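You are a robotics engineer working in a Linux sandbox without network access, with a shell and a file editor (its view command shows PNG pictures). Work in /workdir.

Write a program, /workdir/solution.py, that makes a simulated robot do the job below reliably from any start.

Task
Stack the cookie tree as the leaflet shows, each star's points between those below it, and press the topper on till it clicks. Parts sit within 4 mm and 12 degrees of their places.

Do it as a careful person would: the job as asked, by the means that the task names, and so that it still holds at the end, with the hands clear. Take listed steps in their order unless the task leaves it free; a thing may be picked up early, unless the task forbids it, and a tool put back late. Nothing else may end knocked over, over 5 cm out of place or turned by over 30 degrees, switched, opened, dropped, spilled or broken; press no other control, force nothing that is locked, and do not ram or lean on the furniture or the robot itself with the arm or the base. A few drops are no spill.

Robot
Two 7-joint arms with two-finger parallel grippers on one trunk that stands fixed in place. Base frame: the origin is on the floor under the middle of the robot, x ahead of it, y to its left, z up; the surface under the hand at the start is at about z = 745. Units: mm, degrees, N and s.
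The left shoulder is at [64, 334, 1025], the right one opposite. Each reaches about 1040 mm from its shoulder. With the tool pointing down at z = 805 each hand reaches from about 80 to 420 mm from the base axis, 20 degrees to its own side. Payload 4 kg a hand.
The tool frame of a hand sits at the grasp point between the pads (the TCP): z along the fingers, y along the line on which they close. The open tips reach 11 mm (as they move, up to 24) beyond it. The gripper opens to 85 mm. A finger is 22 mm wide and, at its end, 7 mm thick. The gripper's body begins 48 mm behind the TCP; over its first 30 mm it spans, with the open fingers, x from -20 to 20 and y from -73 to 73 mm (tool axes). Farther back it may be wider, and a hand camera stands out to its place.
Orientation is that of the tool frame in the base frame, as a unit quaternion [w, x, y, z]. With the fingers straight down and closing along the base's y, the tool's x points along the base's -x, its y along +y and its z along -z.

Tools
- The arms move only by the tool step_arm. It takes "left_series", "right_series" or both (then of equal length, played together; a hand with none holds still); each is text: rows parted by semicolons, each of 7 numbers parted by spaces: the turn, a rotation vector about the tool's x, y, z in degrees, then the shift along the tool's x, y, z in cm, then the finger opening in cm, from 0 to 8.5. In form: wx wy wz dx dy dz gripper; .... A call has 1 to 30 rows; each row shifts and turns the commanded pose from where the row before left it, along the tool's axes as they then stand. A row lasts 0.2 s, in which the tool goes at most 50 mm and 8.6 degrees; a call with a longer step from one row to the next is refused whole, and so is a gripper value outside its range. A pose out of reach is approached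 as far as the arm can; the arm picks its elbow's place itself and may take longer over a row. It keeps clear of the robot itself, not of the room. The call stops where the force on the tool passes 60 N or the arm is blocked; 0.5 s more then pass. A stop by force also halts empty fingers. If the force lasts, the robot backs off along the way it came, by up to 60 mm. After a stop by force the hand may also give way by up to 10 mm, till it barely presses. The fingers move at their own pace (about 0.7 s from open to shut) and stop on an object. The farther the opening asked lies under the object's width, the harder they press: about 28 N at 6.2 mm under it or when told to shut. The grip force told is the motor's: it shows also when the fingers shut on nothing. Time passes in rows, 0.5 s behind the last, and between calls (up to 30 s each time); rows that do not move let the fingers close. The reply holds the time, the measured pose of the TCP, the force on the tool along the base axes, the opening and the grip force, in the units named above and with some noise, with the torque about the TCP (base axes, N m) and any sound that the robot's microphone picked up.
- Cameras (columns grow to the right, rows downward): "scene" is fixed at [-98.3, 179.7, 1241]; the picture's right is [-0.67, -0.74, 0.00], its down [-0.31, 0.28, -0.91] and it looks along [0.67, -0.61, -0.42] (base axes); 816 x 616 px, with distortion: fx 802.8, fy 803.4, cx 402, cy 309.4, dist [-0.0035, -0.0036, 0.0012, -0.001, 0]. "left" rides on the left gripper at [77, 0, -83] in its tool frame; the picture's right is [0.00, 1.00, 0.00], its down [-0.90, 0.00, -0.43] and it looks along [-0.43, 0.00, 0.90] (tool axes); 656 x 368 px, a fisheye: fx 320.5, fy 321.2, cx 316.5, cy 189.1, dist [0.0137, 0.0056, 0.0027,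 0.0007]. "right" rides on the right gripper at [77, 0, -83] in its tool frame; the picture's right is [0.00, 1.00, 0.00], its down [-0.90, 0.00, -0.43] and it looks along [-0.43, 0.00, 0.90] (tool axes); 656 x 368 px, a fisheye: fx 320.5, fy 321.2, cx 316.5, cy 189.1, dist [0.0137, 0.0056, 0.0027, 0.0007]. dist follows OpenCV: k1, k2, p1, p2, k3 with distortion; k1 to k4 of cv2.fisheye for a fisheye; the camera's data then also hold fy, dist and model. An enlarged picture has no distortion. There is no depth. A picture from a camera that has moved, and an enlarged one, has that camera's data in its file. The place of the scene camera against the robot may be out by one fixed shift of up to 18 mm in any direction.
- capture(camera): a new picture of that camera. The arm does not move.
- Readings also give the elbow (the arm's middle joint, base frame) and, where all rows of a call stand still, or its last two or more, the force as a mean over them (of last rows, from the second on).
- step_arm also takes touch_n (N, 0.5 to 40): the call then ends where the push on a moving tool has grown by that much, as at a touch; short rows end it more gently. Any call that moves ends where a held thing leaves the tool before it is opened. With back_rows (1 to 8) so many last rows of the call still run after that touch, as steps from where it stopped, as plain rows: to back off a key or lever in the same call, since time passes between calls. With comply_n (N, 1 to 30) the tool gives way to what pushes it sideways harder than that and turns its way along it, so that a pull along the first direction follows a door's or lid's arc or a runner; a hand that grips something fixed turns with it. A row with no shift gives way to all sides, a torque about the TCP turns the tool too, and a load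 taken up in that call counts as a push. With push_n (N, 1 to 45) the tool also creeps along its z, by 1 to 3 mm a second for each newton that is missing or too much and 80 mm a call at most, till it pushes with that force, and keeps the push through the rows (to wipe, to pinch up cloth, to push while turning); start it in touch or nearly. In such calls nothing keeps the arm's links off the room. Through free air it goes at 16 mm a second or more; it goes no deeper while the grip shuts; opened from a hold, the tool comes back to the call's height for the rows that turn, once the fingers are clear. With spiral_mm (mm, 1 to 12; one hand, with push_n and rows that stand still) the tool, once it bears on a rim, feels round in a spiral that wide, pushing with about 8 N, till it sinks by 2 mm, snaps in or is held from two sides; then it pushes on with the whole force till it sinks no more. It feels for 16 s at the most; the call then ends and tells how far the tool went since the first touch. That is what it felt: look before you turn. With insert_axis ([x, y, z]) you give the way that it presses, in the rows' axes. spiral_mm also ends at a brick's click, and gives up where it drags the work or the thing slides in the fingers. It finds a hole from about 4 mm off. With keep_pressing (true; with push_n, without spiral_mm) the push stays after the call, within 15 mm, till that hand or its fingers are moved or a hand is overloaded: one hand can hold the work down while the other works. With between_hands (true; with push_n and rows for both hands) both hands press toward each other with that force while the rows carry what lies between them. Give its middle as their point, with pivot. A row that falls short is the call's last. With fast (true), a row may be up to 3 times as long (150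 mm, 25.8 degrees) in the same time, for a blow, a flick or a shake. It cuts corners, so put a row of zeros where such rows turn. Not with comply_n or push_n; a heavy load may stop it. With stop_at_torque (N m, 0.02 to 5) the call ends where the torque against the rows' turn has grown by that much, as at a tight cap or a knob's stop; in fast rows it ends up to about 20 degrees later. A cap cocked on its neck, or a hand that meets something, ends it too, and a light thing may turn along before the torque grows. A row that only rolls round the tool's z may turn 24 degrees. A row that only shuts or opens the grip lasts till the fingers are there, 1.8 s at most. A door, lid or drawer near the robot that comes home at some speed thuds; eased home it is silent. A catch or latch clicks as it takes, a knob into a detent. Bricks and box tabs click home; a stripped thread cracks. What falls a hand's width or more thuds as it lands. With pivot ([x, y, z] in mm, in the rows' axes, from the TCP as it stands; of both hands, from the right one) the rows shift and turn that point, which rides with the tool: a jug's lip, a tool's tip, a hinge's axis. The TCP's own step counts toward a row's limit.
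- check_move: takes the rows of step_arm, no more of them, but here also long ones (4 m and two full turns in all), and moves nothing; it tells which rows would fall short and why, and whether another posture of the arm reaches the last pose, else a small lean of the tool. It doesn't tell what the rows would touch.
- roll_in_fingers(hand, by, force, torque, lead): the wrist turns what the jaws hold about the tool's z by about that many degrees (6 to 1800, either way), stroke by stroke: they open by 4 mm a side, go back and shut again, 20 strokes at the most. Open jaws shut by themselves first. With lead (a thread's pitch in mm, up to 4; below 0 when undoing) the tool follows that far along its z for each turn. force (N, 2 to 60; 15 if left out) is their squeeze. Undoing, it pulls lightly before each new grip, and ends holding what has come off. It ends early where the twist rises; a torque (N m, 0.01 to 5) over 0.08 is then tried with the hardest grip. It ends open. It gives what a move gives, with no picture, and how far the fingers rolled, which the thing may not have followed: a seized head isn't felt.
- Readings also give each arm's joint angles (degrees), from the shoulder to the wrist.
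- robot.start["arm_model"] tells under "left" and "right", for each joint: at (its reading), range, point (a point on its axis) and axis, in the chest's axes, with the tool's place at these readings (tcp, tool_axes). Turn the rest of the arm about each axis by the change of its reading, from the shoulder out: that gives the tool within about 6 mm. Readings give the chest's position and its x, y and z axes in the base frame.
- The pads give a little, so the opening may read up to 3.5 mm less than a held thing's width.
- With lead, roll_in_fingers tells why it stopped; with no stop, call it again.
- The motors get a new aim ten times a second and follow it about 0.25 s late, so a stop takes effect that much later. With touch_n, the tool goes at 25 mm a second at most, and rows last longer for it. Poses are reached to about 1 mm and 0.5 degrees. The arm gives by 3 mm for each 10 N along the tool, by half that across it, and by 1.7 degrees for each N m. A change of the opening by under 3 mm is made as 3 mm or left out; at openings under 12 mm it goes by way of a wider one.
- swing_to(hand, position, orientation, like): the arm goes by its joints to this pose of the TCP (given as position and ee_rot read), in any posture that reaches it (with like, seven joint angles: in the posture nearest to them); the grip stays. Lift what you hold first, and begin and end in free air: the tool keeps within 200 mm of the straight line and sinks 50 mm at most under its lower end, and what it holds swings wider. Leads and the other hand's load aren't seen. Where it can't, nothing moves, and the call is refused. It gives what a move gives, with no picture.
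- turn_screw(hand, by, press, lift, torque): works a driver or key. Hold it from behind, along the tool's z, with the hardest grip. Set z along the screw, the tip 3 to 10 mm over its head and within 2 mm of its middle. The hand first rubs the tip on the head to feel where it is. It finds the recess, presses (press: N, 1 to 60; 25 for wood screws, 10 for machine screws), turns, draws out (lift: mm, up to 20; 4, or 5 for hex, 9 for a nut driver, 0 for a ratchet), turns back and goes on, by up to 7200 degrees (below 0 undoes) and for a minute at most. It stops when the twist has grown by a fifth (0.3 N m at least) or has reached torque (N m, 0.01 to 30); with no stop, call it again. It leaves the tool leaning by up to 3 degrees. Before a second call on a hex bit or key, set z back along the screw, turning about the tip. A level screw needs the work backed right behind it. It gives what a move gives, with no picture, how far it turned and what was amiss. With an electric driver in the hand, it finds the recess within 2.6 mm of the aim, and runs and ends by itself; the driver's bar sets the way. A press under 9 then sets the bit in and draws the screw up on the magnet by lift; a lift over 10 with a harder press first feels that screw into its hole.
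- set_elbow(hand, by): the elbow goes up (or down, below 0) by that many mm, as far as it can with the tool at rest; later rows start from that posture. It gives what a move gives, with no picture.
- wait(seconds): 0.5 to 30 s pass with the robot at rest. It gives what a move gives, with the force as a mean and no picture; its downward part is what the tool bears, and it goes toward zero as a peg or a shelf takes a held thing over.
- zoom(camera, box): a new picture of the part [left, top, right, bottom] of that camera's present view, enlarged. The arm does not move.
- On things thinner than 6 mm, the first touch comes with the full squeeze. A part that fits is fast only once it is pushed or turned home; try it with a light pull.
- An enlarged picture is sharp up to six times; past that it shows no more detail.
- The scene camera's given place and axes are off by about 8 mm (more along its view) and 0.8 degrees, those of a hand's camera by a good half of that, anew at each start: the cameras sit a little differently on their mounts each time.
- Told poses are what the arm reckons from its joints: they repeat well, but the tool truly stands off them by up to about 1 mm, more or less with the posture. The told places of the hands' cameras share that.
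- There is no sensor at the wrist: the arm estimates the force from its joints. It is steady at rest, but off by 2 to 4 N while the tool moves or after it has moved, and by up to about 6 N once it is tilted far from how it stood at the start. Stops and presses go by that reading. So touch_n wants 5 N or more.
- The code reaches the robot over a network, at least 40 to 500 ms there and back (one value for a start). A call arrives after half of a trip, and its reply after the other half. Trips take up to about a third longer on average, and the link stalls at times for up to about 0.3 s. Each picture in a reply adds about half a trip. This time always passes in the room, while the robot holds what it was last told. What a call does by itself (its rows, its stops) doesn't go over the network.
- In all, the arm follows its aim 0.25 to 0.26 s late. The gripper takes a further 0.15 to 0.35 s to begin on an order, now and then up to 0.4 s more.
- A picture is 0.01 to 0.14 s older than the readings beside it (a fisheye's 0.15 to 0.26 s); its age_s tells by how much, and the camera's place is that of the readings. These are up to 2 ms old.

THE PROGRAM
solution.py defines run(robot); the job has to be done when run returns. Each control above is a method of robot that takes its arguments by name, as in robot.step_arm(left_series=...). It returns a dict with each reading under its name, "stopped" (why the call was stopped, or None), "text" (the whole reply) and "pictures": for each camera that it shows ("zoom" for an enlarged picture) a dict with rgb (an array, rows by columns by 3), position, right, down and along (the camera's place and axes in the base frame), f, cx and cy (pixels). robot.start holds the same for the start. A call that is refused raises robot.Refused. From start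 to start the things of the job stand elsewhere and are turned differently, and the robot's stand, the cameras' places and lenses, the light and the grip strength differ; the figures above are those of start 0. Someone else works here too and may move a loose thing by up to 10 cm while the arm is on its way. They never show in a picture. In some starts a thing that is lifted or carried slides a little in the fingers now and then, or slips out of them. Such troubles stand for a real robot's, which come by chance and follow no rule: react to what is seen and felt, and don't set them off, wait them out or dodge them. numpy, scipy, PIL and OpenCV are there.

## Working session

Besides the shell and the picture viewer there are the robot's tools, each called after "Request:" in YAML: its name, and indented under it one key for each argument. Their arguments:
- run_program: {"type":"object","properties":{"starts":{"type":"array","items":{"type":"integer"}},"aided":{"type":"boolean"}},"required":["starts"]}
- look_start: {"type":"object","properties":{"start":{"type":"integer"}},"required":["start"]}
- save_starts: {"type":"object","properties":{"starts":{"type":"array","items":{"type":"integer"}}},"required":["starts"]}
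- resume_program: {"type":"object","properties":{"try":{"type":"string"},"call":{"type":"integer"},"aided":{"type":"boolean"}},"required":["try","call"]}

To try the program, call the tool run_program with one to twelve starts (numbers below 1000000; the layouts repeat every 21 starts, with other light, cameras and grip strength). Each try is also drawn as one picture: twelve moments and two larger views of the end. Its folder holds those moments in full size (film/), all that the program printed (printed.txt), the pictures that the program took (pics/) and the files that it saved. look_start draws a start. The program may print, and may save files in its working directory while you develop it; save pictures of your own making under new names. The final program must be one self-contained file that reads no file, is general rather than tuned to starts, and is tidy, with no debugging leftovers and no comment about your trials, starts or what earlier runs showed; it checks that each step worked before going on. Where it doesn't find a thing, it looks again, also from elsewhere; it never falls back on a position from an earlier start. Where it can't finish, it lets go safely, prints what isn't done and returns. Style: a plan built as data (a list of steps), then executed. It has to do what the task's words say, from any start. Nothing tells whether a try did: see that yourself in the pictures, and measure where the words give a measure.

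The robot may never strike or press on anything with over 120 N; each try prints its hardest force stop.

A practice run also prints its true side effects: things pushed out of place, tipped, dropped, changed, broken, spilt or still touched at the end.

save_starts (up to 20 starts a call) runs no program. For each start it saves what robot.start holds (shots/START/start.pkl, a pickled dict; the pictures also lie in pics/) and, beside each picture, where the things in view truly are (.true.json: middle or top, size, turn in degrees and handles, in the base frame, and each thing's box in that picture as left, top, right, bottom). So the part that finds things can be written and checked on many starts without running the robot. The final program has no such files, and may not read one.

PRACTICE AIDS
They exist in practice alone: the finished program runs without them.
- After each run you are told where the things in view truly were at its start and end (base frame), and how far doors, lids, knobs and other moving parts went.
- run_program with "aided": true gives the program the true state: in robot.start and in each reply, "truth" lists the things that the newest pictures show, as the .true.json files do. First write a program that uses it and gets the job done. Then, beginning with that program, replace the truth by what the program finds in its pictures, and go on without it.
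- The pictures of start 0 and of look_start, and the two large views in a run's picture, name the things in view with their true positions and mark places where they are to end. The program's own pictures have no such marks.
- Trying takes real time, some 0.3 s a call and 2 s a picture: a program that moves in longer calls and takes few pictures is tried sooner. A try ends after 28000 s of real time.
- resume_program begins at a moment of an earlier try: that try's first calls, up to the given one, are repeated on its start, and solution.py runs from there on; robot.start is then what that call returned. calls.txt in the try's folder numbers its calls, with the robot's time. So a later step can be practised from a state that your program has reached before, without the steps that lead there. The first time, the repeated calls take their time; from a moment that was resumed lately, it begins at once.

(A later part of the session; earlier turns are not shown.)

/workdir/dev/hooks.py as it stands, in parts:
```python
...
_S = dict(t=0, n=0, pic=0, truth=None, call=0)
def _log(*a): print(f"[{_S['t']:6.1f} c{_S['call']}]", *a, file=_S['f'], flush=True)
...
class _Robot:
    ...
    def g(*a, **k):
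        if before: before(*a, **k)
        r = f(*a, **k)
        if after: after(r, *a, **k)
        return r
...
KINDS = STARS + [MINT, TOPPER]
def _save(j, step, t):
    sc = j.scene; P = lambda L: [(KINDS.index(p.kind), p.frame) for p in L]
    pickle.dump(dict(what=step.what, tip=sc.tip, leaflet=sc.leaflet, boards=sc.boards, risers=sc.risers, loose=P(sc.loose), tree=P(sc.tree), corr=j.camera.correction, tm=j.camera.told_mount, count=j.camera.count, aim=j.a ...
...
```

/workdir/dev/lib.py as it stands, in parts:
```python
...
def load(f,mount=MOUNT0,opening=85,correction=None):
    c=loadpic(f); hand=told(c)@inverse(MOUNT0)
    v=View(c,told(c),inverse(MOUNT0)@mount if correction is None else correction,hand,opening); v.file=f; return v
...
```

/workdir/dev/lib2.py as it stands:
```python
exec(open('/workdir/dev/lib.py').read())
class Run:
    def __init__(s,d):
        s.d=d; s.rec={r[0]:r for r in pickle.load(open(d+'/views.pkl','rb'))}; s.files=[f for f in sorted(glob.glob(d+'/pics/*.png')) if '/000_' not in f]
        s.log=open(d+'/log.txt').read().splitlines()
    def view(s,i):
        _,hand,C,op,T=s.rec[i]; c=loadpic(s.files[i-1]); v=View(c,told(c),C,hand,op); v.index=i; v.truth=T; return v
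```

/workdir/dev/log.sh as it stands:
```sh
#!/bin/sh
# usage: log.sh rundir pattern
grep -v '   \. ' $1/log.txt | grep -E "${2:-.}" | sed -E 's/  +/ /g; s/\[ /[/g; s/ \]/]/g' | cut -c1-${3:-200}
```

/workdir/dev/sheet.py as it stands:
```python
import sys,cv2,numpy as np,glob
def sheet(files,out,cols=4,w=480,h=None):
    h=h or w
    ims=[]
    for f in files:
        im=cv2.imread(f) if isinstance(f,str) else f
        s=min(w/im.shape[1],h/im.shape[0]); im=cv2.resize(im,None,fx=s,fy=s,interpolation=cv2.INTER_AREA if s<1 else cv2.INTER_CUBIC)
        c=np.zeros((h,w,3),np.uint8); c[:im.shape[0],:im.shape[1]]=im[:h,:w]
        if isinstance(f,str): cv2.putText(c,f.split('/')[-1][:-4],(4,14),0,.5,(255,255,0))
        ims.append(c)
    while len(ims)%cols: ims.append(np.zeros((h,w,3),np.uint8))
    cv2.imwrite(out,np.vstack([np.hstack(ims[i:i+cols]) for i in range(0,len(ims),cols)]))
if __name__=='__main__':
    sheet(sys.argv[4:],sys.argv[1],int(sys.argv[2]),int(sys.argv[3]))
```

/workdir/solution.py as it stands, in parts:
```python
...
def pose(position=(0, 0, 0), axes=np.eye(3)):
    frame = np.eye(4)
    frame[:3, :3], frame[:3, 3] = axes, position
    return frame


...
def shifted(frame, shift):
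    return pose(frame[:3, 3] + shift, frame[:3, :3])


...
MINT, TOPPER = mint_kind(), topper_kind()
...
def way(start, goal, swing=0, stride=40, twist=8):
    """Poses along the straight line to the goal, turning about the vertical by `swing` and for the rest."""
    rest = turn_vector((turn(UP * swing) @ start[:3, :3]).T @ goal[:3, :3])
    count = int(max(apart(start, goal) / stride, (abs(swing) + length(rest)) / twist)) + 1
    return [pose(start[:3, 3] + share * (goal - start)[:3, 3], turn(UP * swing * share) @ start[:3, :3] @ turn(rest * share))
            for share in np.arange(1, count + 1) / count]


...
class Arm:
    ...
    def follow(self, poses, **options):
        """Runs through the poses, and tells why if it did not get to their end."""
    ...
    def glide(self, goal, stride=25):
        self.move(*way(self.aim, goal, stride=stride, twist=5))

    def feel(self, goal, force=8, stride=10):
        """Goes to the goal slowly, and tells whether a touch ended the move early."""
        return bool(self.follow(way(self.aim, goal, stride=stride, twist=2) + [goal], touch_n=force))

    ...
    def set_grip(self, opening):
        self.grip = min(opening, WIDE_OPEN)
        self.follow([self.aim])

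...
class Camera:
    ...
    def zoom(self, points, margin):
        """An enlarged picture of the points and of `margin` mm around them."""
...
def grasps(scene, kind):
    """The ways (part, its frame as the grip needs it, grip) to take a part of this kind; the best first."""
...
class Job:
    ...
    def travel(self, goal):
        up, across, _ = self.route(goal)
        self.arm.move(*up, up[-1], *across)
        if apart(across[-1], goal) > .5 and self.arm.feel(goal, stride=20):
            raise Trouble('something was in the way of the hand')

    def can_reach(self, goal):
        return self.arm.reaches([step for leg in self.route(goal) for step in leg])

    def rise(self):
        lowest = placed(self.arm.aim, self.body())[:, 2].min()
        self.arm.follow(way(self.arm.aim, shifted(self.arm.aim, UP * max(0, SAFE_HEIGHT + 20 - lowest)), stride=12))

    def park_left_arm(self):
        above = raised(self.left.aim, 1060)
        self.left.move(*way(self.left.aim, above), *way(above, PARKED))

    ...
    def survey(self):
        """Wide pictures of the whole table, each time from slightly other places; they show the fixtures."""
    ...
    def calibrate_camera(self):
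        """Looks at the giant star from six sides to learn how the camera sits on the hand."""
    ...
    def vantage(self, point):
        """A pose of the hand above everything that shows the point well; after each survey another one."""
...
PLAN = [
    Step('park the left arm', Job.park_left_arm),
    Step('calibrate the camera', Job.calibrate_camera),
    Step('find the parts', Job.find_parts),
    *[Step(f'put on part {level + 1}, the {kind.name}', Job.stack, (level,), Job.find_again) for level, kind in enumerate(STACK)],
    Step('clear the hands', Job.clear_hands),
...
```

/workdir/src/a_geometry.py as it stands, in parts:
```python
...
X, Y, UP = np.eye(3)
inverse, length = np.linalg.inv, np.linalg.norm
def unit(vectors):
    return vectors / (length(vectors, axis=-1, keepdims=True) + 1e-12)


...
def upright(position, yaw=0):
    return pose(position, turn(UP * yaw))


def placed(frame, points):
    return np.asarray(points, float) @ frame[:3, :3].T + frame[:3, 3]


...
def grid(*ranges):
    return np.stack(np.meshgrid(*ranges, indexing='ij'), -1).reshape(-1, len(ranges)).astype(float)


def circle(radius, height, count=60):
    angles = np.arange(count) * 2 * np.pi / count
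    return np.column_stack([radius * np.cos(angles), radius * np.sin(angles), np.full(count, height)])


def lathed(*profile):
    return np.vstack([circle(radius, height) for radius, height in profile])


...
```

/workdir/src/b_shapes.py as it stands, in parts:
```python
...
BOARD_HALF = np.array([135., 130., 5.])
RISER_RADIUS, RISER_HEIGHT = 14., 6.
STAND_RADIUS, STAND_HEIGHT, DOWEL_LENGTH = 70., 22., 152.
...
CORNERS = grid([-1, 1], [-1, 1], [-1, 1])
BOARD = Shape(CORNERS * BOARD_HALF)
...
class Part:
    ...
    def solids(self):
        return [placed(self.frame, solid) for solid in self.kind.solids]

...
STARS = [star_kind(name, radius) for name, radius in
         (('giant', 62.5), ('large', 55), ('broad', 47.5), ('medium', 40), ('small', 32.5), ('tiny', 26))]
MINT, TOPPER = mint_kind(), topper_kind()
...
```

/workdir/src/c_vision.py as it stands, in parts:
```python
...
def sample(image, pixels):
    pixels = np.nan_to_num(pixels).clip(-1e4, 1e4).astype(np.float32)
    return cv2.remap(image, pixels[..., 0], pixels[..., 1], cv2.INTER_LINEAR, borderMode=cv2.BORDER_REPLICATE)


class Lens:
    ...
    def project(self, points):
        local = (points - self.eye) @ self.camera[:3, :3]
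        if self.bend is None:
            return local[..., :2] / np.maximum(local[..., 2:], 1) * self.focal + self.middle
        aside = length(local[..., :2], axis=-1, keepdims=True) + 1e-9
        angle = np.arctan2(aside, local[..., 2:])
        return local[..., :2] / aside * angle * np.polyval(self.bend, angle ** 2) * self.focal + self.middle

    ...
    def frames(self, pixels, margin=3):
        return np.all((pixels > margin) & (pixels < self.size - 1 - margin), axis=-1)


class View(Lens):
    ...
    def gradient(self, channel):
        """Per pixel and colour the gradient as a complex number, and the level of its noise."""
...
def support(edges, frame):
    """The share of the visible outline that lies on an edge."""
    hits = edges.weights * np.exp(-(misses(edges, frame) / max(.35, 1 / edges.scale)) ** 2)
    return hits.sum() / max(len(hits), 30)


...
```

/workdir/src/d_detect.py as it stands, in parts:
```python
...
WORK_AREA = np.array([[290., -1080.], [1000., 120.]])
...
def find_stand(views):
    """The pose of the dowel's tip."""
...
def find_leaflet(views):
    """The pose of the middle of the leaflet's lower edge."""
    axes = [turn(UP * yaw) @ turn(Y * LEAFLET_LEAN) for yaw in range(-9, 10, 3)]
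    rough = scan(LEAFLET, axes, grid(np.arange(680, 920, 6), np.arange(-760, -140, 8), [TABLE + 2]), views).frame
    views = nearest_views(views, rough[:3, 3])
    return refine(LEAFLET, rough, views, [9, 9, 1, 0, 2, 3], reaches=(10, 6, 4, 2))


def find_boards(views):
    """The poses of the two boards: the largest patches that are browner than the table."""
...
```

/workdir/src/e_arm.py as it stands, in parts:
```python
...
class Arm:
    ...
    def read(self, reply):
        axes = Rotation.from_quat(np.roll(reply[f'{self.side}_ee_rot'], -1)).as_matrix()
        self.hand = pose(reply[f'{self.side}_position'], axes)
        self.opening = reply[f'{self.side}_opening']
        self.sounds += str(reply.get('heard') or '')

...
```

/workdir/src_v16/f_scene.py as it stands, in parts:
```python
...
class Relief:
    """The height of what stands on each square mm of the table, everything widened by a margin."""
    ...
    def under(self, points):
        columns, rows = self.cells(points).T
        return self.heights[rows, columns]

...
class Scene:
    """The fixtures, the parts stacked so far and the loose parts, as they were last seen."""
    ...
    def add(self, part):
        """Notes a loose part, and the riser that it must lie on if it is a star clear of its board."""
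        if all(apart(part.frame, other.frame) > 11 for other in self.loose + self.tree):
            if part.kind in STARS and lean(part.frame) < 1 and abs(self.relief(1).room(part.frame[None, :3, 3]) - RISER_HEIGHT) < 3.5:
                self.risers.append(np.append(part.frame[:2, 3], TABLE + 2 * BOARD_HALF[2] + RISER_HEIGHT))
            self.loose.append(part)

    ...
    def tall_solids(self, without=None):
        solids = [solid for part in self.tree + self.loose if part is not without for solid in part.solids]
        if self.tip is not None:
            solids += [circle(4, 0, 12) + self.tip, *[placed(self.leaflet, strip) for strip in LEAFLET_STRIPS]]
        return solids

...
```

View /tmp/s.png

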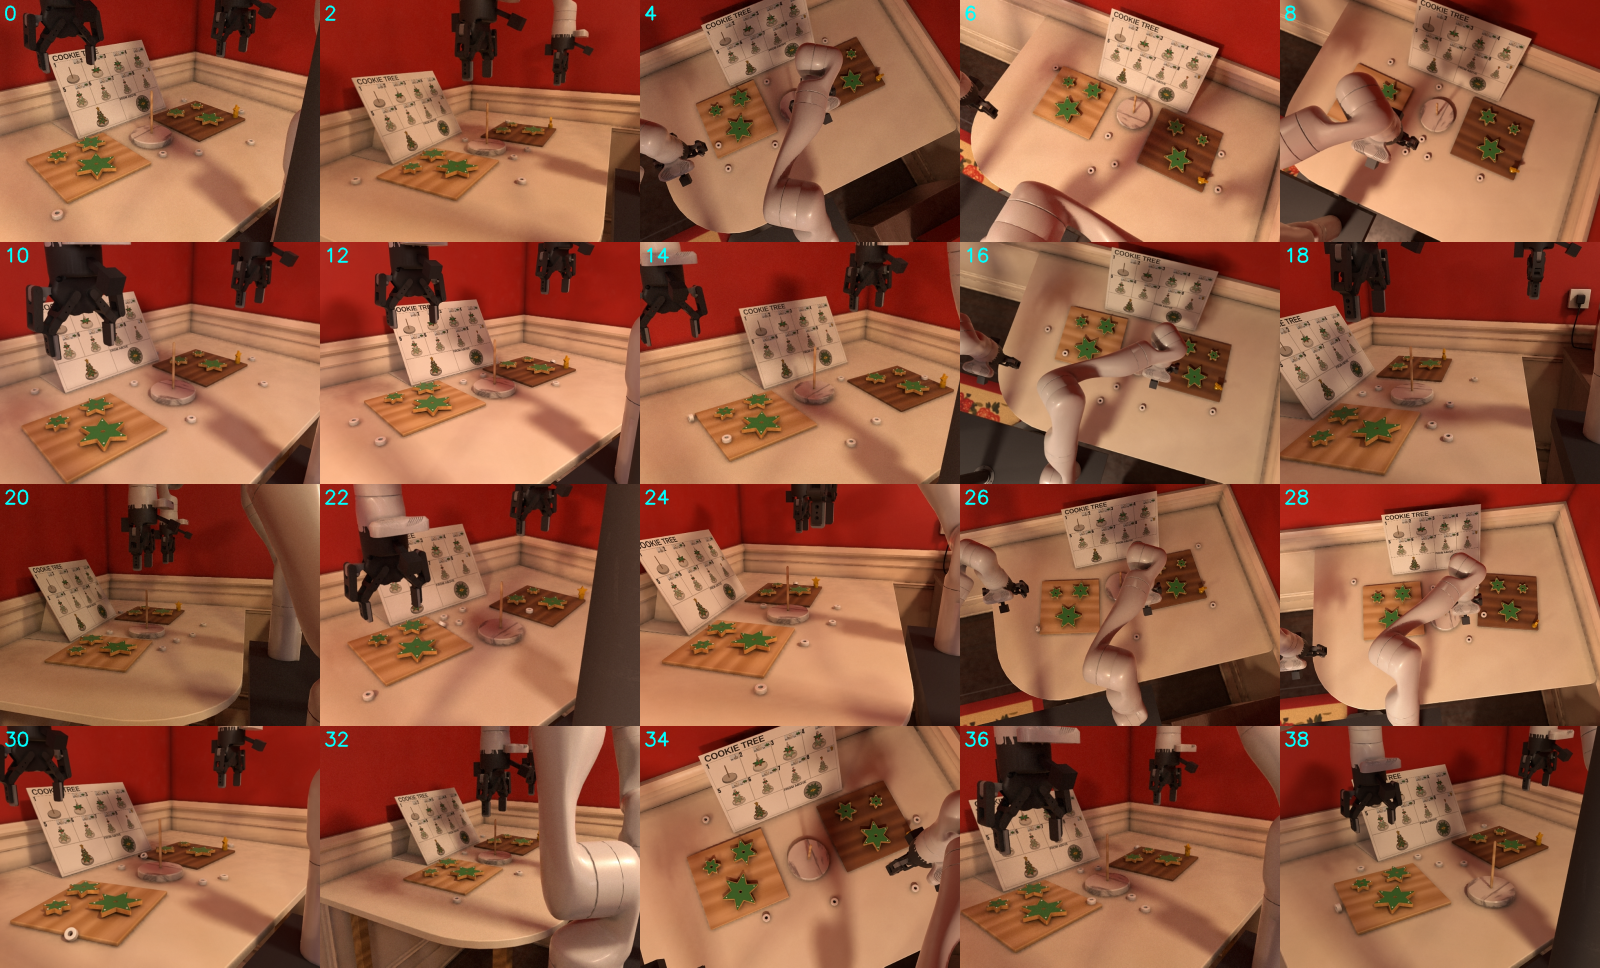

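```bash
cd /workdir; ls runs; for d in runs/01[1-8]*; do echo $d $(ls $d/pics/*right.png 2>/dev/null| wc -l) $(ls $d/views.pkl $d/state*.pkl 2>/dev/null | wc -l); done; cat dev/t29.py; ls -la runs/011_start2 | head -20; python3 -c "
import json; print(json.load(open('shots/0/pics/000_scene.true.json')))" | cut -c1-1500
```

```text
003_start0
004_start0
005_start0
006_start0
007_start0
008_start1
008_start14
008_start17
008_start5
008_start9
009_start0
009_start3
009_start6
010_start0
010_start21
011_start12
011_start15
011_start18
011_start19
011_start2
011_start26
011_start3
011_start35
011_start38
011_start7
012_start2
013_start2
014_start0
014_start9
015_start0
016_start42
016_start51
017_start51
018_start56
018_start59
019_start42
019_start59
runs/011_start12 7 0
runs/011_start15 7 0
runs/011_start18 7 0
runs/011_start19 7 0
runs/011_start2 7 0
runs/011_start26 7 0
runs/011_start3 7 0
runs/011_start35 7 0
runs/011_start38 7 0
runs/011_start7 7 0
runs/012_start2 1 0
runs/013_start2 1 0
runs/014_start0 25 1
runs/014_start9 25 1
runs/015_start0 1 1
runs/016_start42 55 16
runs/016_start51 37 8
runs/017_start51 1 0
runs/018_start56 37 7
runs/018_start59 43 16
exec(open('/workdir/dev/lib2.py').read())
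import re
for d in sorted(glob.glob('runs/016_*')):
    R=Run(d); last=[]; n=0
    for l in R.log:
        m=re.search(r'locate (\w+) \[(\d+), (\d+)\] \[(.*?)\]',l)
        if m: last.append((m.group(1),int(m.group(2)),int(m.group(3)),max(map(float,m.group(4).split(',')))))
        m=re.search(r'inspect \[(.*?)\] (.*)',l)
        if m and last:
            typ,i,j,_=last[-1]; old=max(x[3] for x in last if x[1]==i); last=[]
            g=np.array(m.group(1).split(),float); views=[R.view(i),R.view(j)]
            kinds={'Icing':STARS,'Mint':[MINT],'Shape':[TOPPER]}[typ]; t=time.time()
            if typ=='Icing' and n>8: continue
            n+=typ=='Icing'
            res=[(f.support,k.name[:5],f.frame,Part(k,f.frame).bottom) for k in kinds for f in candidates(k.shape,[shifted(r,g) for r in k.rests],views,22)]
            res.sort(key=lambda r:-r[0]); b=res[0]; oth=[r for r in res if r[1]!=b[1]]
            T=min(views[1].truth,key=lambda t:length((g-t['centre'])[:2]))
            print(re.sub(' +',' ',f"{d[-2:]} {i} old {old:.2f} new {b[0]:.2f} {b[1]} {b[2][:3,3]} l{lean(b[2]):.0f} bot {b[3]:.1f} all {[ (round(float(r[0]),2),round(lean(r[2]))) for r in res[1:4]] if typ=='Mint' else ''} other {oth[0][0] if oth else 0:.2f} t{time.time()-t:.1f} | {T['name'][:8]} {T['centre']} {T['tilt']}"))
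        if 'dowel' in l: last=[]
total 1348
drwxr-xr-x  4 agent agent    4096 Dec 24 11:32 .
drwxr-xr-x 39 agent agent    4096 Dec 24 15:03 ..
-rw-r--r--  1 agent agent    1757 Jan  1  1970 calls.txt
drwxr-xr-x  2 agent agent    4096 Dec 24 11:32 film
-rw-r--r--  1 agent agent 1261113 Jan  1  1970 film.png
-rw-r--r--  1 agent agent     490 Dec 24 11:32 log.txt
drwxr-xr-x  2 agent agent    4096 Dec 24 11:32 pics
-rw-r--r--  1 agent agent       0 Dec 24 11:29 printed.txt
-rw-r--r--  1 agent agent   82476 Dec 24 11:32 rec.pkl
-rw-r--r--  1 agent agent    6579 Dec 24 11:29 solution.py
{'time_s': 0.0, 'things': [{'name': 'marble cookie stand', 'centre': [621.0, -436.0, 832.0], 'size': [140.0, 140.0, 174.0], 'yaw': 2.0, 'tilt': 0, 'foot_top_z': [745.0, 919.0], 'box': [334, 230, 439, 379]}, {'name': 'giant star cookie', 'centre': [572.0, -190.0, 766.0], 'size': [125.0, 110.0, 11.0], 'yaw': -90.0, 'tilt': 0, 'foot_top_z': [761.0, 772.0], 'box': [195, 390, 297, 457]}, {'name': 'ring mint', 'centre': [514.0, -390.0, 751.0], 'size': [25.0, 25.0, 12.0], 'yaw': 92.0, 'tilt': 0, 'foot_top_z': [745.0, 757.0], 'box': [404, 384, 426, 402]}, {'name': 'large star cookie', 'centre': [572.0, -680.0, 766.0], 'size': [110.0, 97.0, 11.0], 'yaw': -77.0, 'tilt': 0, 'foot_top_z': [761.0, 772.0], 'box': [497, 287, 570, 320]}, {'name': 'ring mint', 'centre': [448.0, -482.0, 751.0], 'size': [25.0, 25.0, 12.0], 'yaw': 142.0, 'tilt': 0, 'foot_top_z': [745.0, 757.0], 'box': [496, 379, 517, 397]}, {'name': 'broad star cookie', 'centre': [694.0, -245.0, 766.0], 'size': [95.0, 84.0, 11.0], 'yaw': -64.0, 'tilt': 0, 'foot_top_z': [761.0, 772.0], 'box': [193, 347, 269, 387]}, {'name': 'ring mint', 'centre': [472.0, -24.0, 751.0], 'size': [25.0, 25.0, 12.0], 'yaw': 108.0, 'tilt': 0, 'foot_top_z': [745.0, 757.0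], 'box': [131, 534, 162, 561]}, {'name': 'medium star cookie', 'centre': [694.0, -625.0, 766.0], 'size': [80.0, 71.0, 11.0], 'yaw': -51.0, 'tilt': 0, 'foot_top_z': [761.0, 772.0], 'box': [425, 275, 472, 301]}, {'name': 'ring mint', 'centre': [554.0, -862.0, 751.0], 'size': [25.0, 25.0,
```

```bash
cd /workdir; cat > dev/t31.py <<'E'
exec(open('/workdir/dev/lib2.py').read())
def things(start):
    T={}
    for f in glob.glob(f'shots/{start if start<40 else start%21}/pics/*.true.json'):
        for t in json.load(open(f))['things']: T[(t['name'],tuple(t['centre']))]=t
    return list(T.values())
D=[]
for d in sorted(glob.glob('runs/011_*')+glob.glob('runs/014_*')+glob.glob('runs/016_*')+glob.glob('runs/018_*')):
    start=int(d.split('start')[1]); fs=[f for f in sorted(glob.glob(d+'/pics/*right.png')) if '/000_' not in f][:6]
    views=[load(f) for f in fs]; T=things(start)
    st,lf,bs=find_stand(views),find_leaflet(views),find_boards(views)
    D.append(dict(d=d,fs=fs,T=T,tip=st.frame[:3,3],leaflet=lf.frame,boards=[b.frame for b in bs]))
    print(d,sum('mint' in t['name'] for t in T),st.support.round(2),lf.support.round(2),[b.support.round(2) for b in bs],[v.gradient('colour')[1] for v in views[:1]], [ (t['tilt']) for t in T if 'mint' in t['name']])
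pickle.dump(D,open('dev/surveys.pkl','wb'))
E
time python3 dev/t31.py
```

```text
runs/011_start12 6 0.54 0.55 [np.float64(0.42), np.float64(0.32)] [1.4522323608398438] [0, 0, 0, 0, 0, 39]
runs/011_start15 6 0.51 0.56 [np.float64(0.51), np.float64(0.49)] [1.1475870609283447] [0, 0, 0, 0, 0, 38]
runs/011_start18 6 0.57 0.53 [np.float64(0.46), np.float64(0.51)] [0.7798935770988464] [0, 0, 0, 0, 0, 0]
runs/011_start19 6 0.63 0.62 [np.float64(0.62), np.float64(0.52)] [0.6850292682647705] [0, 44, 0, 0, 0, 0]
runs/011_start2 6 0.52 0.64 [np.float64(0.38), np.float64(0.42)] [1.410677194595337] [0, 0, 0, 0, 0, 0]
runs/011_start26 6 0.71 0.54 [np.float64(0.36), np.float64(0.39)] [0.7726461291313171] [0, 0, 54, 0, 0, 0]
runs/011_start3 6 0.54 0.71 [np.float64(0.61), np.float64(0.69)] [0.660767674446106] [0, 0, 0, 0, 0, 37]
runs/011_start35 6 0.5 0.45 [np.float64(0.4), np.float64(0.38)] [1.2664860486984253] [0, 90, 0, 0, 0, 0]
runs/011_start38 6 0.45 0.48 [np.float64(0.32), np.float64(0.48)] [1.0477195978164673] [0, 90, 0, 0, 0, 0]
runs/011_start7 6 0.65 0.54 [np.float64(0.67), np.float64(0.63)] [1.4307304620742798] [0, 0, 0, 0, 31, 0]
runs/014_start0 6 0.74 0.86 [np.float64(0.7), np.float64(0.58)] [0.8676278591156006] [0, 0, 0, 0, 0, 0]
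runs/014_start9 6 0.6 0.68 [np.float64(0.55), np.float64(0.51)] [0.7298332452774048] [0, 0, 46, 38, 0, 0]
runs/016_start42 6 0.49 0.65 [np.float64(0.54), np.float64(0.36)] [1.5369279384613037] [0, 0, 0, 0, 0, 0]
runs/016_start51 6 0.44 0.6 [np.float64(0.49), np.float64(0.46)] [1.599705696105957] [0, 0, 46, 38, 0, 0]
runs/018_start56 6 0.55 0.42 [np.float64(0.42), np.float64(0.52)] [1.0258643627166748] [0, 90, 0, 0, 0, 0]
runs/018_start59 6 0.37 0.59 [np.float64(0.56), np.float64(0.53)] [0.9727410078048706] [0, 90, 0, 0, 0, 0]
real	1m7.862s
user	1m5.161s
sys	0m2.349s
```

```bash
cd /workdir; cat > dev/t32.py <<'E'
exec(open('/workdir/dev/lib2.py').read())
D=pickle.load(open('dev/surveys.pkl','rb'))
def scene_of(e):
    sc=Scene(); sc.tip=e['tip']; sc.leaflet=e['leaflet']; sc.boards=e['boards']
    for t in e['T']:
        for k in STARS:
            if k.name in t['name']: sc.add(Part(k,upright(np.array(t['centre'])-UP*5,t['yaw'])))
        if 'topper' in t['name']: sc.add(Part(TOPPER,upright([*t['centre'][:2],755],t['yaw'])))
    return sc
def known_solids(sc):
    s=sc.tall_solids()+[lathed((STAND_RADIUS,-DOWEL_LENGTH),(STAND_RADIUS,-DOWEL_LENGTH-STAND_HEIGHT))+sc.tip, circle(4,0,12)+sc.tip]
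    s+=[np.vstack([circle(4,0,12),circle(4,-152,12)])+sc.tip]
    s+=[lathed((RISER_RADIUS,0),(RISER_RADIUS,-RISER_HEIGHT))+top for top in sc.risers]
    s+=[placed(b,c*BOARD_HALF+CORNERS*[4,4,5]*[1,1,0]+CORNERS*[0,0,5]-[0,0,5*c[2]]) for b in sc.boards for c in CORNERS[1::2]]
    return s
def odd_map(views,solids,ground,thr=.05,sig=5,pw=3):
    cell=3
    xs,ys=(np.arange(lo,hi,cell) for lo,hi in WORK_AREA.T)
    pts=grid(xs,ys,[0]); pts[:,2]=ground.under(pts)+7; pts=pts.reshape(len(xs),len(ys),3)
    tot=wt=0
    for v in views:
        free=np.ones(v.colour.shape[:2],np.uint8)
        for s in solids+[placed(f,CORNERS*h) for f,h in v.blinds]:
            px=v.project(s)
            if v.frames(px,-100).any(): cv2.fillConvexPoly(free,cv2.convexHull(px.clip(-2000,2000).round().astype(np.int32)),0)
        free=cv2.erode(free,np.ones((7,7)))
        slope,noise=v.gradient('colour')
        level=cv2.GaussianBlur(v.colour,(0,0),3).mean(2)
        en=(abs(slope)**2).sum(2)
        field=(slope**2).sum(2)/(en+(3*noise)**2+(thr*level)**2)*free
        b=lambda a:cv2.GaussianBlur(a.astype(np.float32),(0,0),sig)
        odd=b(abs(field))-np.hypot(b(field.real),b(field.imag))
        px=v.project(pts)
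        w=sample(b(free)**2,px)*v.frames(px)*unit(v.eye-pts)[...,2]**pw
        tot=tot+w*sample(odd,px); wt=wt+w
    return pts,(tot/(wt+.05)).astype(np.float32)
if __name__=='__main__':
  ims=[]
  for e in D:
    views=[load(f) for f in e['fs']]; sc=scene_of(e); t=time.time()
    ground=Relief([placed(b,BOARD.solids[0]) for b in sc.boards],1)
    pts,m=odd_map(views,known_solids(sc),ground,*[float(a) for a in sys.argv[1:]])
    peaks=np.argwhere((m==cv2.dilate(m,np.ones((11,11))))&(m>.02))
    spots=sorted([(m[i,j],pts[i,j]) for i,j in peaks],key=lambda s:-s[0])[:12]
    M=[np.array(t['centre']) for t in e['T'] if 'mint' in t['name']]
    print(e['d'][5:],f'{time.time()-t:.1f}',' '.join((f"{s*100:.0f}"+(f"M{min(length((p-c)[:2]) for c in M):.0f}" if min(length((p-c)[:2]) for c in M)<18 else '')) for s,p in spots))
    im=cv2.cvtColor((m*900).clip(0,255).astype(np.uint8),cv2.COLOR_GRAY2BGR)
    for c in M: cv2.circle(im,(int((c[1]-WORK_AREA[0,1])/3),int((c[0]-WORK_AREA[0,0])/3)),12,(0,255,0))
    ims.append(im)
  sheet(ims,'/tmp/s.png',4,400,237)
E
time python3 dev/t32.py
```

```text
011_start12 0.4 55M10 55M5 51M6 51M4 47M4 46M8 39 27 27 26 23 22
011_start15 0.4 63M6 62M4 60M7 51M2 47M15 47M9 42 42 40 37 30 29
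011_start18 0.4 69M6 59M5 59 58M7 55M7 54M9 52M5 37 34 26 25 23
011_start19 0.4 67M4 59M5 57M4 48M10 47 47 40M17 36 36 30 29 29
011_start2 0.4 58M4 57M2 56M7 54M7 48 47M8 42 41 31 30 30 30
011_start26 0.4 63M13 62M12 59M16 56M12 48 44 43M16 43M14 40 40 40 40
011_start3 0.4 68M4 65M3 64M6 63M3 57M2 52M7 45 45 35 31 31 30
011_start35 0.4 67M4 62M5 56M3 56M6 55M5 51 49 43 43 42M9 37 31
011_start38 0.4 53M9 53M4 52M5 52M6 51M10 49M2 41 38 31 26 25 25
011_start7 0.4 68M6 67M9 56M8 56M8 55M8 48 47M9 41 33 32 31 30
014_start0 0.4 70M2 65M1 60M3 58M2 55M6 50 48M9 40 30 29 29 29
014_start9 0.4 65M7 62M6 61M9 55M7 54M6 49M18 47 37 35 32 32 32
016_start42 0.4 66M1 61M4 56M4 52M6 51M4 45 43M6 26 22 21 19 18
016_start51 0.4 61M4 60M7 57M4 55M9 50M2 43M11 41 35 35 33 32 32
018_start56 0.4 67M12 62M4 60M4 59M7 58M1 54 50M17 50 48M5 36 36 35
018_start59 0.4 58M1 56M7 56M3 55M1 51M4 49M5 46 43 38 33 29 27
real	0m8.250s
user	0m8.002s
sys	0m0.178s
```

View /tmp/s.png

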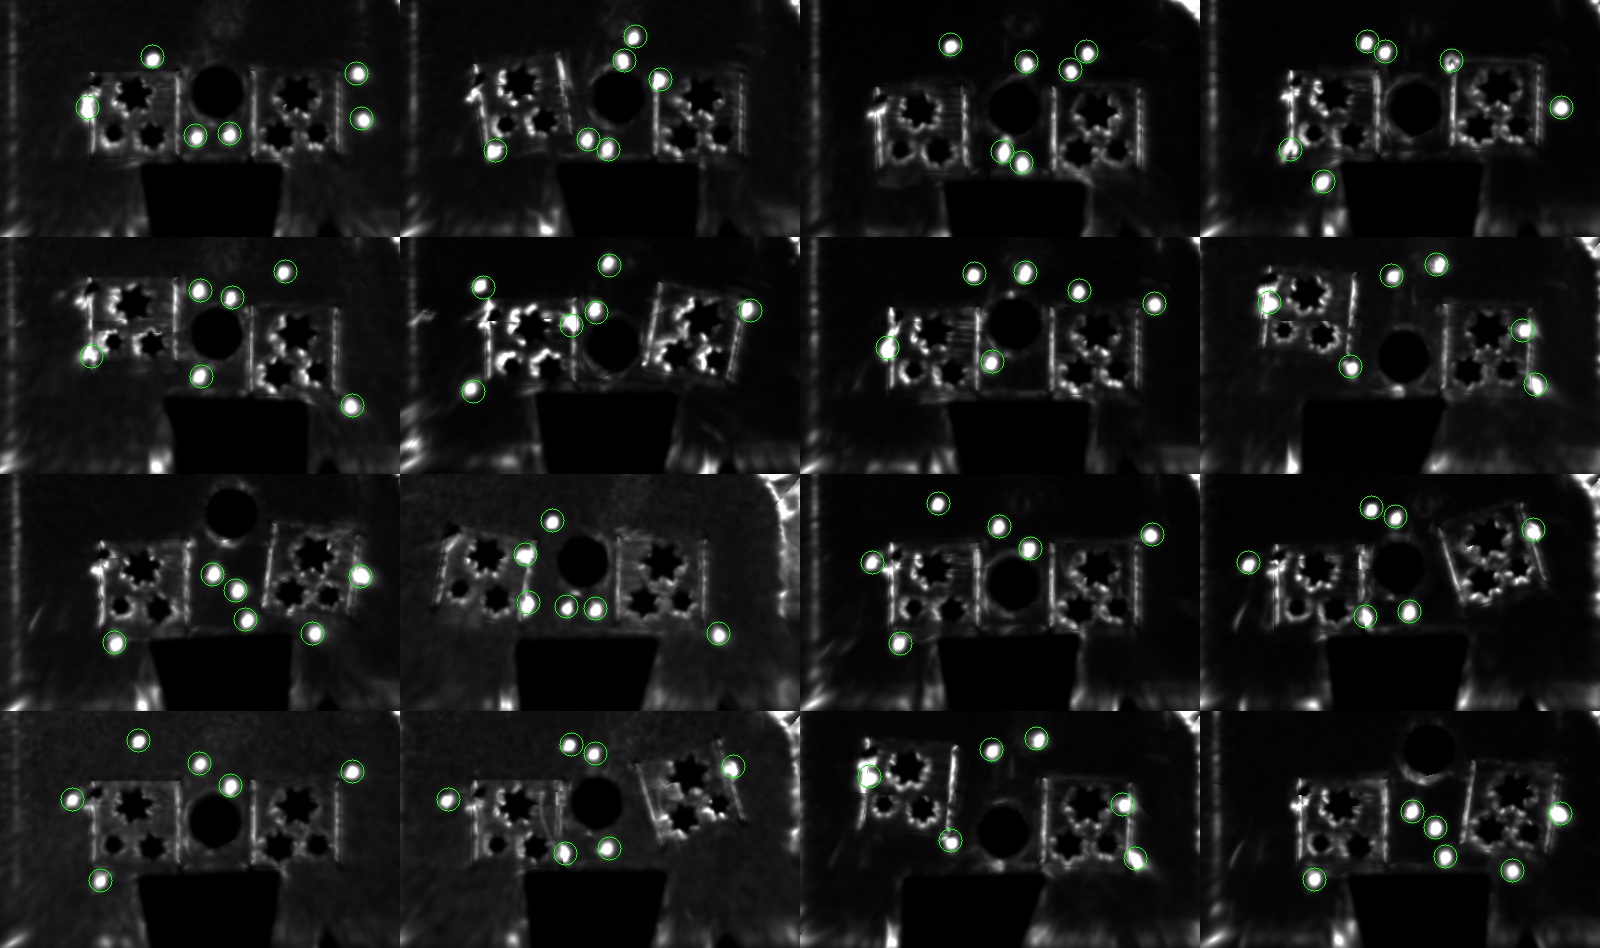

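```bash
cd /workdir; cat > dev/t33.py <<'E'
__name__='x'
exec(open('/workdir/dev/t32.py').read())
S=[([load(f) for f in e['fs']],scene_of(e),e) for e in D]
for corners,thr,sig,pw,blur in [(1,.05,5,3,0),(0,.05,5,3,0),(0,.1,5,3,0),(0,.1,5,3,2),(0,.1,4,3,2),(0,.15,4,3,2),(0,.1,3,3,2),(0,.1,4,1,2),(0,.1,4,6,2)]:
    res=[]; err=[]; gap=[]
    for views,sc,e in S:
        ground=Relief([placed(b,BOARD.solids[0]) for b in sc.boards],1)
        ks=known_solids(sc)
        pts,m=odd_map(views,ks if corners else ks[:-8],ground,thr,sig,pw)
        if blur: m=cv2.GaussianBlur(m,(0,0),blur)
        m=m*(pts[...,0]<900)*(length(pts[...,:2]-[60,-450],axis=-1)<900)
        peaks=np.argwhere((m==cv2.dilate(m,np.ones((13,13))))&(m>.02))
        spots=sorted([(m[i,j],pts[i,j]) for i,j in peaks],key=lambda s:-s[0])[:20]
        M=[np.array(t['centre']) for t in e['T'] if 'mint' in t['name']]
        d=np.array([[length((p-c)[:2]) for c in M] for s,p in spots]); hit=[int(np.argmax(d[:,k]<20)) if (d[:,k]<20).any() else 19 for k in range(6)]
        res.append(max(hit)-5); err+=list(d.min(0)); f=[i for i in range(len(spots)) if i not in hit][0]; gap.append(spots[min(max(hit),len(spots)-1)][0]/spots[f][0])
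    print(corners,thr,sig,pw,blur,res,'err',np.percentile(err,[50,95,100]),'gap',np.percentile(gap,[0,50]))
E
time python3 dev/t33.py
```

```text
1 0.05 5 3 0 [0, 0, 1, 1, 14, 2, 0, 2, 0, 1, 1, 0, 1, 0, 1, 0] err [ 6.04 16.28 24.6 ] gap [0.54 0.97]
0 0.05 5 3 0 [0, 0, 1, 0, 0, 14, 0, 2, 0, 1, 1, 0, 1, 0, 1, 0] err [ 6.08 16.4  21.93] gap [0.67 1.02]
0 0.1 5 3 0 [0, 0, 2, 0, 0, 14, 0, 2, 0, 1, 1, 0, 1, 0, 2, 1] err [ 5.39 15.93 21.93] gap [0.65 1.  ]
0 0.1 5 3 2 [0, 0, 1, 0, 0, 1, 0, 2, 0, 1, 1, 1, 1, 1, 1, 0] err [ 5.83 12.54 16.12] gap [0.78 0.96]
0 0.1 4 3 2 [0, 0, 2, 0, 1, 2, 1, 2, 0, 1, 1, 0, 1, 1, 1, 0] err [ 5.83 12.6  16.76] gap [0.81 0.96]
0 0.15 4 3 2 [0, 0, 2, 0, 1, 4, 1, 2, 0, 1, 1, 0, 1, 1, 1, 1] err [ 5.83 12.6  16.76] gap [0.72 0.93]
0 0.1 3 3 2 [0, 0, 2, 0, 1, 3, 1, 0, 0, 1, 1, 0, 1, 1, 0, 0] err [ 5.74 12.35 16.76] gap [0.75 1.  ]
0 0.1 4 1 2 [0, 1, 1, 0, 1, 2, 1, 1, 0, 0, 1, 0, 1, 0, 0, 1] err [ 6.32 13.4  17.89] gap [0.75 1.  ]
0 0.1 4 6 2 [0, 0, 2, 0, 0, 3, 0, 2, 0, 1, 1, 0, 1, 1, 1, 0] err [ 5.39 13.27 14.32] gap [0.72 0.98]
real	0m51.097s
user	0m49.447s
sys	0m0.968s
```

```bash
cd /workdir; cat > dev/exp_drop.py <<'E'
def _exp(robot):
    job=Job(robot); arm=job.arm; sc=job.scene; rng=np.random.default_rng(int(robot.start['right_position'][0]*10))
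    job.park_left_arm(); job.calibrate_camera()
    T0={}
    for _,_,_,_,T in _S['views']:
        for t in T or []: T0[(t['name'],tuple(np.round(np.array(t['centre'])/8)))]=t
    T0=list(T0.values())
    def part_of(t):
        c=np.array(t['centre'],float)
        if 'mint' in t['name']: return Part(MINT,pose(c))
        if 'topper' in t['name']: return Part(TOPPER,upright(c-UP*26,t['yaw']))
        for k in STARS:
            if k.name in t['name']: return Part(k,upright(c-UP*5,t['yaw']))
    for t in T0:
        p=part_of(t)
        if p: sc.add(p)
    for kind in [*STARS,TOPPER,MINT,MINT]:
        G=[g for g in grasps(sc,kind)[:12] if job.can_reach(g[1]@g[2].hand)]
        if not G: continue
        part,frame,grip=G[0]; hand=frame@grip.hand; arm.grip=min(85,grip.width+15); sc.loose.remove(part)
        try:
            job.travel(shifted(hand,UP*60)); arm.glide(shifted(hand,UP*10)); arm.feel(hand,force=6,stride=4); arm.set_grip(grip.width-grip.squeeze)
            h=rng.uniform(100,180); up=shifted(hand,UP*h)
            arm.follow(way(hand,up,stride=25)); arm.sounds=''
            arm.grip=grip.width+4; arm.follow(way(up,shifted(up,UP*60),stride=15))
            arm.set_grip(85); job.rise()
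        except Trouble: job.rise()
        _log('DROPPED',kind.name,round(h),frame[:3,3],arm.sounds)
    views=job.survey(); _log('SURVEY',[v.index for v in views])
    T1={}
    for _,_,_,_,T in _S['views'][-6:]:
        for t in T or []: T1[(t['name'],tuple(np.round(np.array(t['centre'])/8)))]=t
    sc.loose=[]
    for t in T1.values():
        p=part_of(t)
        if not p: continue
        _log('NOW',t)
        if p.kind is MINT and t['tilt']%180<3: continue
        for rep in range(2):
            job.surveys=2+rep; middle=np.array([*t['centre'][:2],765.])+[*rng.normal(0,7,2),0]; hand=job.vantage(middle+UP*p.kind.radius/2); idx=[]
            if hand is None: continue
            for side in (-35,35):
                job.travel(shifted(hand,hand[:3,1]*side)); r=p.kind.radius
                idx.append(job.camera.zoom(middle+lathed((r,0),(r/2,1.6*r)),22).index)
            _S.setdefault('cases',[]).append((KINDS.index(p.kind),middle,idx,t))
    pickle.dump(_S['cases'],open('cases.pkl','wb')); _save(job,PLAN[3],None)
_run=_exp
E
cat src/*.py dev/hooks.py dev/exp_drop.py > solution.py; python3 -c "import solution"
```

```text
(no output)
```

Request:
run_program:
  starts: [0,6]
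  aided: true

```text
start 0: the program ran to its end; ended at 373 s after 230 calls; force stops 0; side effects: none; picture: runs/020_start0/film.png
truly, at the start (base frame, mm): marble cookie stand middle [621.0, -436.0, 832.0], turned 2.0 degrees; giant star cookie middle [572.0, -190.0, 766.0], turned -90.0 degrees; ring mint middle [514.0, -390.0, 751.0], turned 92.0 degrees; large star cookie middle [572.0, -680.0, 766.0], turned -77.0 degrees; ring mint middle [448.0, -482.0, 751.0], turned 142.0 degrees; broad star cookie middle [694.0, -245.0, 766.0], turned -64.0 degrees; ring mint middle [472.0, -24.0, 751.0], turned 108.0 degrees; medium star cookie middle [694.0, -625.0, 766.0], turned -51.0 degrees; ring mint middle [554.0, -862.0, 751.0], turned -73.0 degrees; small star cookie middle [687.0, -130.0, 766.0], turned -38.0 degrees; ring mint middle [379.0, -664.0, 751.0], turned 99.0 degrees; tiny star cookie middle [687.0, -740.0, 766.0], turned -25.0 degrees; ring mint middle [798.0, -780.0, 751.0], turned -16.0 degrees; gold sugar topper middle [532.0, -790.0, 781.0], turned -90.0 degrees; pale cooling board middle [627.0, -195.0, 753.0], turned -90.0 degrees
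truly, at the end (base frame, mm): marble cookie stand middle [621.0, -436.0, 832.0], turned 2.0 degrees; giant star cookie middle [610.0, -264.0, 760.0], turned -79.0 degrees; ring mint middle [514.0, -390.0, 751.0], turned 92.0 degrees; large star cookie middle [453.0, -704.0, 756.0], turned -91.0 degrees; ring mint middle [448.0, -482.0, 751.0], turned 142.0 degrees; broad star cookie middle [712.0, -252.0, 766.0], turned -43.0 degrees; ring mint middle [454.0, -16.0, 757.0], turned 67.0 degrees; medium star cookie middle [673.0, -621.0, 765.0], turned -48.0 degrees; ring mint middle [549.0, -862.0, 751.0], turned -100.0 degrees; small star cookie middle [814.0, -183.0, 750.0], turned 12.0 degrees; ring mint middle [379.0, -664.0, 751.0], turned 99.0 degrees; tiny star cookie middle [749.0, -912.0, 750.0], turned 164.0 degrees; ring mint middle [798.0, -780.0, 751.0], turned -16.0 degrees; gold sugar topper middle [573.0, -787.0, 764.0], turned -87.0 degrees; dark cooling board middle [627.0, -675.0, 753.0], turned -90.0 degrees; cookie tree leaflet middle [878.0, -450.0, 878.0], turned -88.0 degrees

start 6: the program crashed; ended at 139 s after 73 calls; force stops 0; side effects: none; picture: runs/020_start6/film.png
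truly, at the start (base frame, mm): marble cookie stand middle [677.0, -444.0, 832.0], turned 176.0 degrees; giant star cookie middle [572.0, -190.0, 766.0], turned -90.0 degrees; ring mint middle [545.0, -392.0, 751.0], turned 115.0 degrees; large star cookie middle [572.0, -680.0, 766.0], turned -77.0 degrees; ring mint middle [389.0, -396.0, 751.0], turned 12.0 degrees; broad star cookie middle [694.0, -245.0, 766.0], turned -64.0 degrees; ring mint middle [732.0, -36.0, 751.0], turned -132.0 degrees; medium star cookie middle [694.0, -625.0, 766.0], turned -51.0 degrees; ring mint middle [533.0, -860.0, 751.0], turned 78.0 degrees; small star cookie middle [687.0, -130.0, 766.0], turned -38.0 degrees; ring mint middle [452.0, -467.0, 751.0], turned 133.0 degrees; tiny star cookie middle [687.0, -740.0, 766.0], turned -25.0 degrees; ring mint middle [670.0, -829.0, 751.0], turned -50.0 degrees; gold sugar topper middle [532.0, -790.0, 781.0], turned -90.0 degrees; pale cooling board middle [627.0, -195.0, 753.0], turned -90.0 degrees
truly, at the end (base frame, mm): marble cookie stand middle [677.0, -444.0, 832.0], turned 176.0 degrees; giant star cookie middle [643.0, -306.0, 766.0], turned -106.0 degrees; ring mint middle [545.0, -392.0, 751.0], turned 115.0 degrees; large star cookie middle [380.0, -723.0, 750.0], turned -76.0 degrees; ring mint middle [389.0, -396.0, 751.0], turned 12.0 degrees; broad star cookie middle [694.0, -246.0, 769.0], turned -62.0 degrees; ring mint middle [732.0, -36.0, 751.0], turned -132.0 degrees; medium star cookie middle [687.0, -629.0, 766.0], turned -56.0 degrees; ring mint middle [533.0, -860.0, 751.0], turned 78.0 degrees; small star cookie middle [687.0, -130.0, 766.0], turned -38.0 degrees; ring mint middle [452.0, -467.0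, 751.0], turned 133.0 degrees; tiny star cookie middle [687.0, -740.0, 766.0], turned -25.0 degrees; ring mint middle [670.0, -829.0, 751.0], turned -50.0 degrees; gold sugar topper middle [532.0, -790.0, 781.0], turned -90.0 degrees; dark cooling board middle [627.0, -675.0, 753.0], turned -90.0 degrees; cookie tree leaflet middle [876.0, -435.0, 878.0], turned -90.0 degrees
Traceback (most recent call last):
  File "solution.py", line 1558, in run
    try: _run(_Robot(robot))
         ~~~~^^^^^^^^^^^^^^^
  File "solution.py", line 1586, in _exp
    arm.grip=grip.width+4; arm.follow(way(up,shifted(up,UP*60),stride=15))
                           ~~~~~~~~~~^^^^^^^^^^^^^^^^^^^^^^^^^^^^^^^^^^^^^
  File "solution.py", line 1493, in g
    r = f(*a, **k)
  File "solution.py", line 849, in follow
    reply = self.robot.step_arm(**self.series(batch), **options)
  File "solution.py", line 1480, in call
    r = getattr(s.r, name)(**k); _S['call'] += 1
Refused: row 1 steps farther than a row can; nothing moved
```

```bash
cd /workdir; dev/log.sh runs/020_start0 'DROPPED|NOW|TROUBLE|SURVEY' 190; tail -16 runs/020_start6/log.txt | head -6 | cut -c1-260; python3 - <<'E'
import glob,sys,pickle
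sys.path.insert(0,'dev')
from sheet import sheet
fs=[f for f in sorted(glob.glob('runs/020_start0/pics/*.png')) if '000_' not in f]
C=pickle.load(open('runs/020_start0/cases.pkl','rb'))
sheet([fs[c[2][0]-1] for c in C],'/tmp/s.png',6,260)
E
```

```text
[81.5 c41] DROPPED giant star 148 [572. -190. 761.] thud
[102.5 c53] DROPPED large star 129 [572. -680. 761.] thud
[122.1 c65] DROPPED broad star 147 [694. -245. 761.] 
[141.4 c76] DROPPED medium star 112 [694. -625. 761.] thud
[162.2 c88] DROPPED small star 149 [687. -130. 761.] thud
[183.8 c99] DROPPED tiny star 176 [687. -740. 761.] thud
[205.9 c110] DROPPED topper 163 [532. -790. 755.] thud
[233.0 c131] DROPPED mint 144 [554. -862. 751.] thud
[259.0 c152] DROPPED mint 103 [472. -24. 751.] thud
[279.5 c164] SURVEY [13, 14, 15, 16, 17, 18]
[279.5 c164] NOW {'name': 'giant star cookie', 'centre': [610.0, -264.0, 760.0], 'size': [125.0, 110.0, 11.0], 'yaw': -79.0, 'tilt': 0, 'foot_top_z': [755.0, 766.0]}
[296.3 c172] NOW {'name': 'ring mint', 'centre': [514.0, -390.0, 751.0], 'size': [25.0, 25.0, 12.0], 'yaw': 92.0, 'tilt': 0, 'foot_top_z': [745.0, 757.0]}
[296.3 c172] NOW {'name': 'large star cookie', 'centre': [453.0, -704.0, 756.0], 'size': [110.0, 97.0, 11.0], 'yaw': -91.0, 'tilt': 6, 'foot_top_z': [745.0, 767.0]}
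[308.0 c180] NOW {'name': 'ring mint', 'centre': [448.0, -482.0, 751.0], 'size': [25.0, 25.0, 12.0], 'yaw': 142.0, 'tilt': 0, 'foot_top_z': [745.0, 757.0]}
[308.0 c180] NOW {'name': 'broad star cookie', 'centre': [712.0, -252.0, 766.0], 'size': [95.0, 84.0, 11.0], 'yaw': -43.0, 'tilt': 7, 'foot_top_z': [752.0, 779.0]}
[320.6 c189] NOW {'name': 'ring mint', 'centre': [454.0, -16.0, 757.0], 'size': [25.0, 25.0, 12.0], 'yaw': 67.0, 'tilt': 90, 'foot_top_z': [740.0, 773.0]}
[330.8 c197] NOW {'name': 'medium star cookie', 'centre': [673.0, -621.0, 765.0], 'size': [80.0, 71.0, 11.0], 'yaw': -48.0, 'tilt': 8, 'foot_top_z': [753.0, 778.0]}
[341.5 c205] NOW {'name': 'ring mint', 'centre': [549.0, -862.0, 751.0], 'size': [25.0, 25.0, 12.0], 'yaw': -100.0, 'tilt': 0, 'foot_top_z': [745.0, 757.0]}
[341.5 c205] NOW {'name': 'small star cookie', 'centre': [814.0, -183.0, 750.0], 'size': [65.0, 58.0, 11.0], 'yaw': 12.0, 'tilt': 180, 'foot_top_z': [745.0, 756.0]}
[351.5 c213] NOW {'name': 'ring mint', 'centre': [379.0, -664.0, 751.0], 'size': [25.0, 25.0, 12.0], 'yaw': 99.0, 'tilt': 0, 'foot_top_z': [745.0, 757.0]}
[351.5 c213] NOW {'name': 'tiny star cookie', 'centre': [749.0, -912.0, 750.0], 'size': [52.0, 47.0, 11.0], 'yaw': 164.0, 'tilt': 0, 'foot_top_z': [745.0, 756.0]}
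[362.4 c221] NOW {'name': 'ring mint', 'centre': [798.0, -780.0, 751.0], 'size': [25.0, 25.0, 12.0], 'yaw': -16.0, 'tilt': 0, 'foot_top_z': [745.0, 757.0]}
[362.4 c221] NOW {'name': 'gold sugar topper', 'centre': [573.0, -787.0, 764.0], 'size': [40.0, 21.0, 52.0], 'yaw': -87.0, 'tilt': 98, 'foot_top_z': [748.0, 779.0]}
  File "solution.py", line 1586, in _exp
    arm.grip=grip.width+4; arm.follow(way(up,shifted(up,UP*60),stride=15))
                           ~~~~~~~~~~^^^^^^^^^^^^^^^^^^^^^^^^^^^^^^^^^^^^^
  File "solution.py", line 1493, in g
    r = f(*a, **k)
  File "solution.py", line 849, in follow
```

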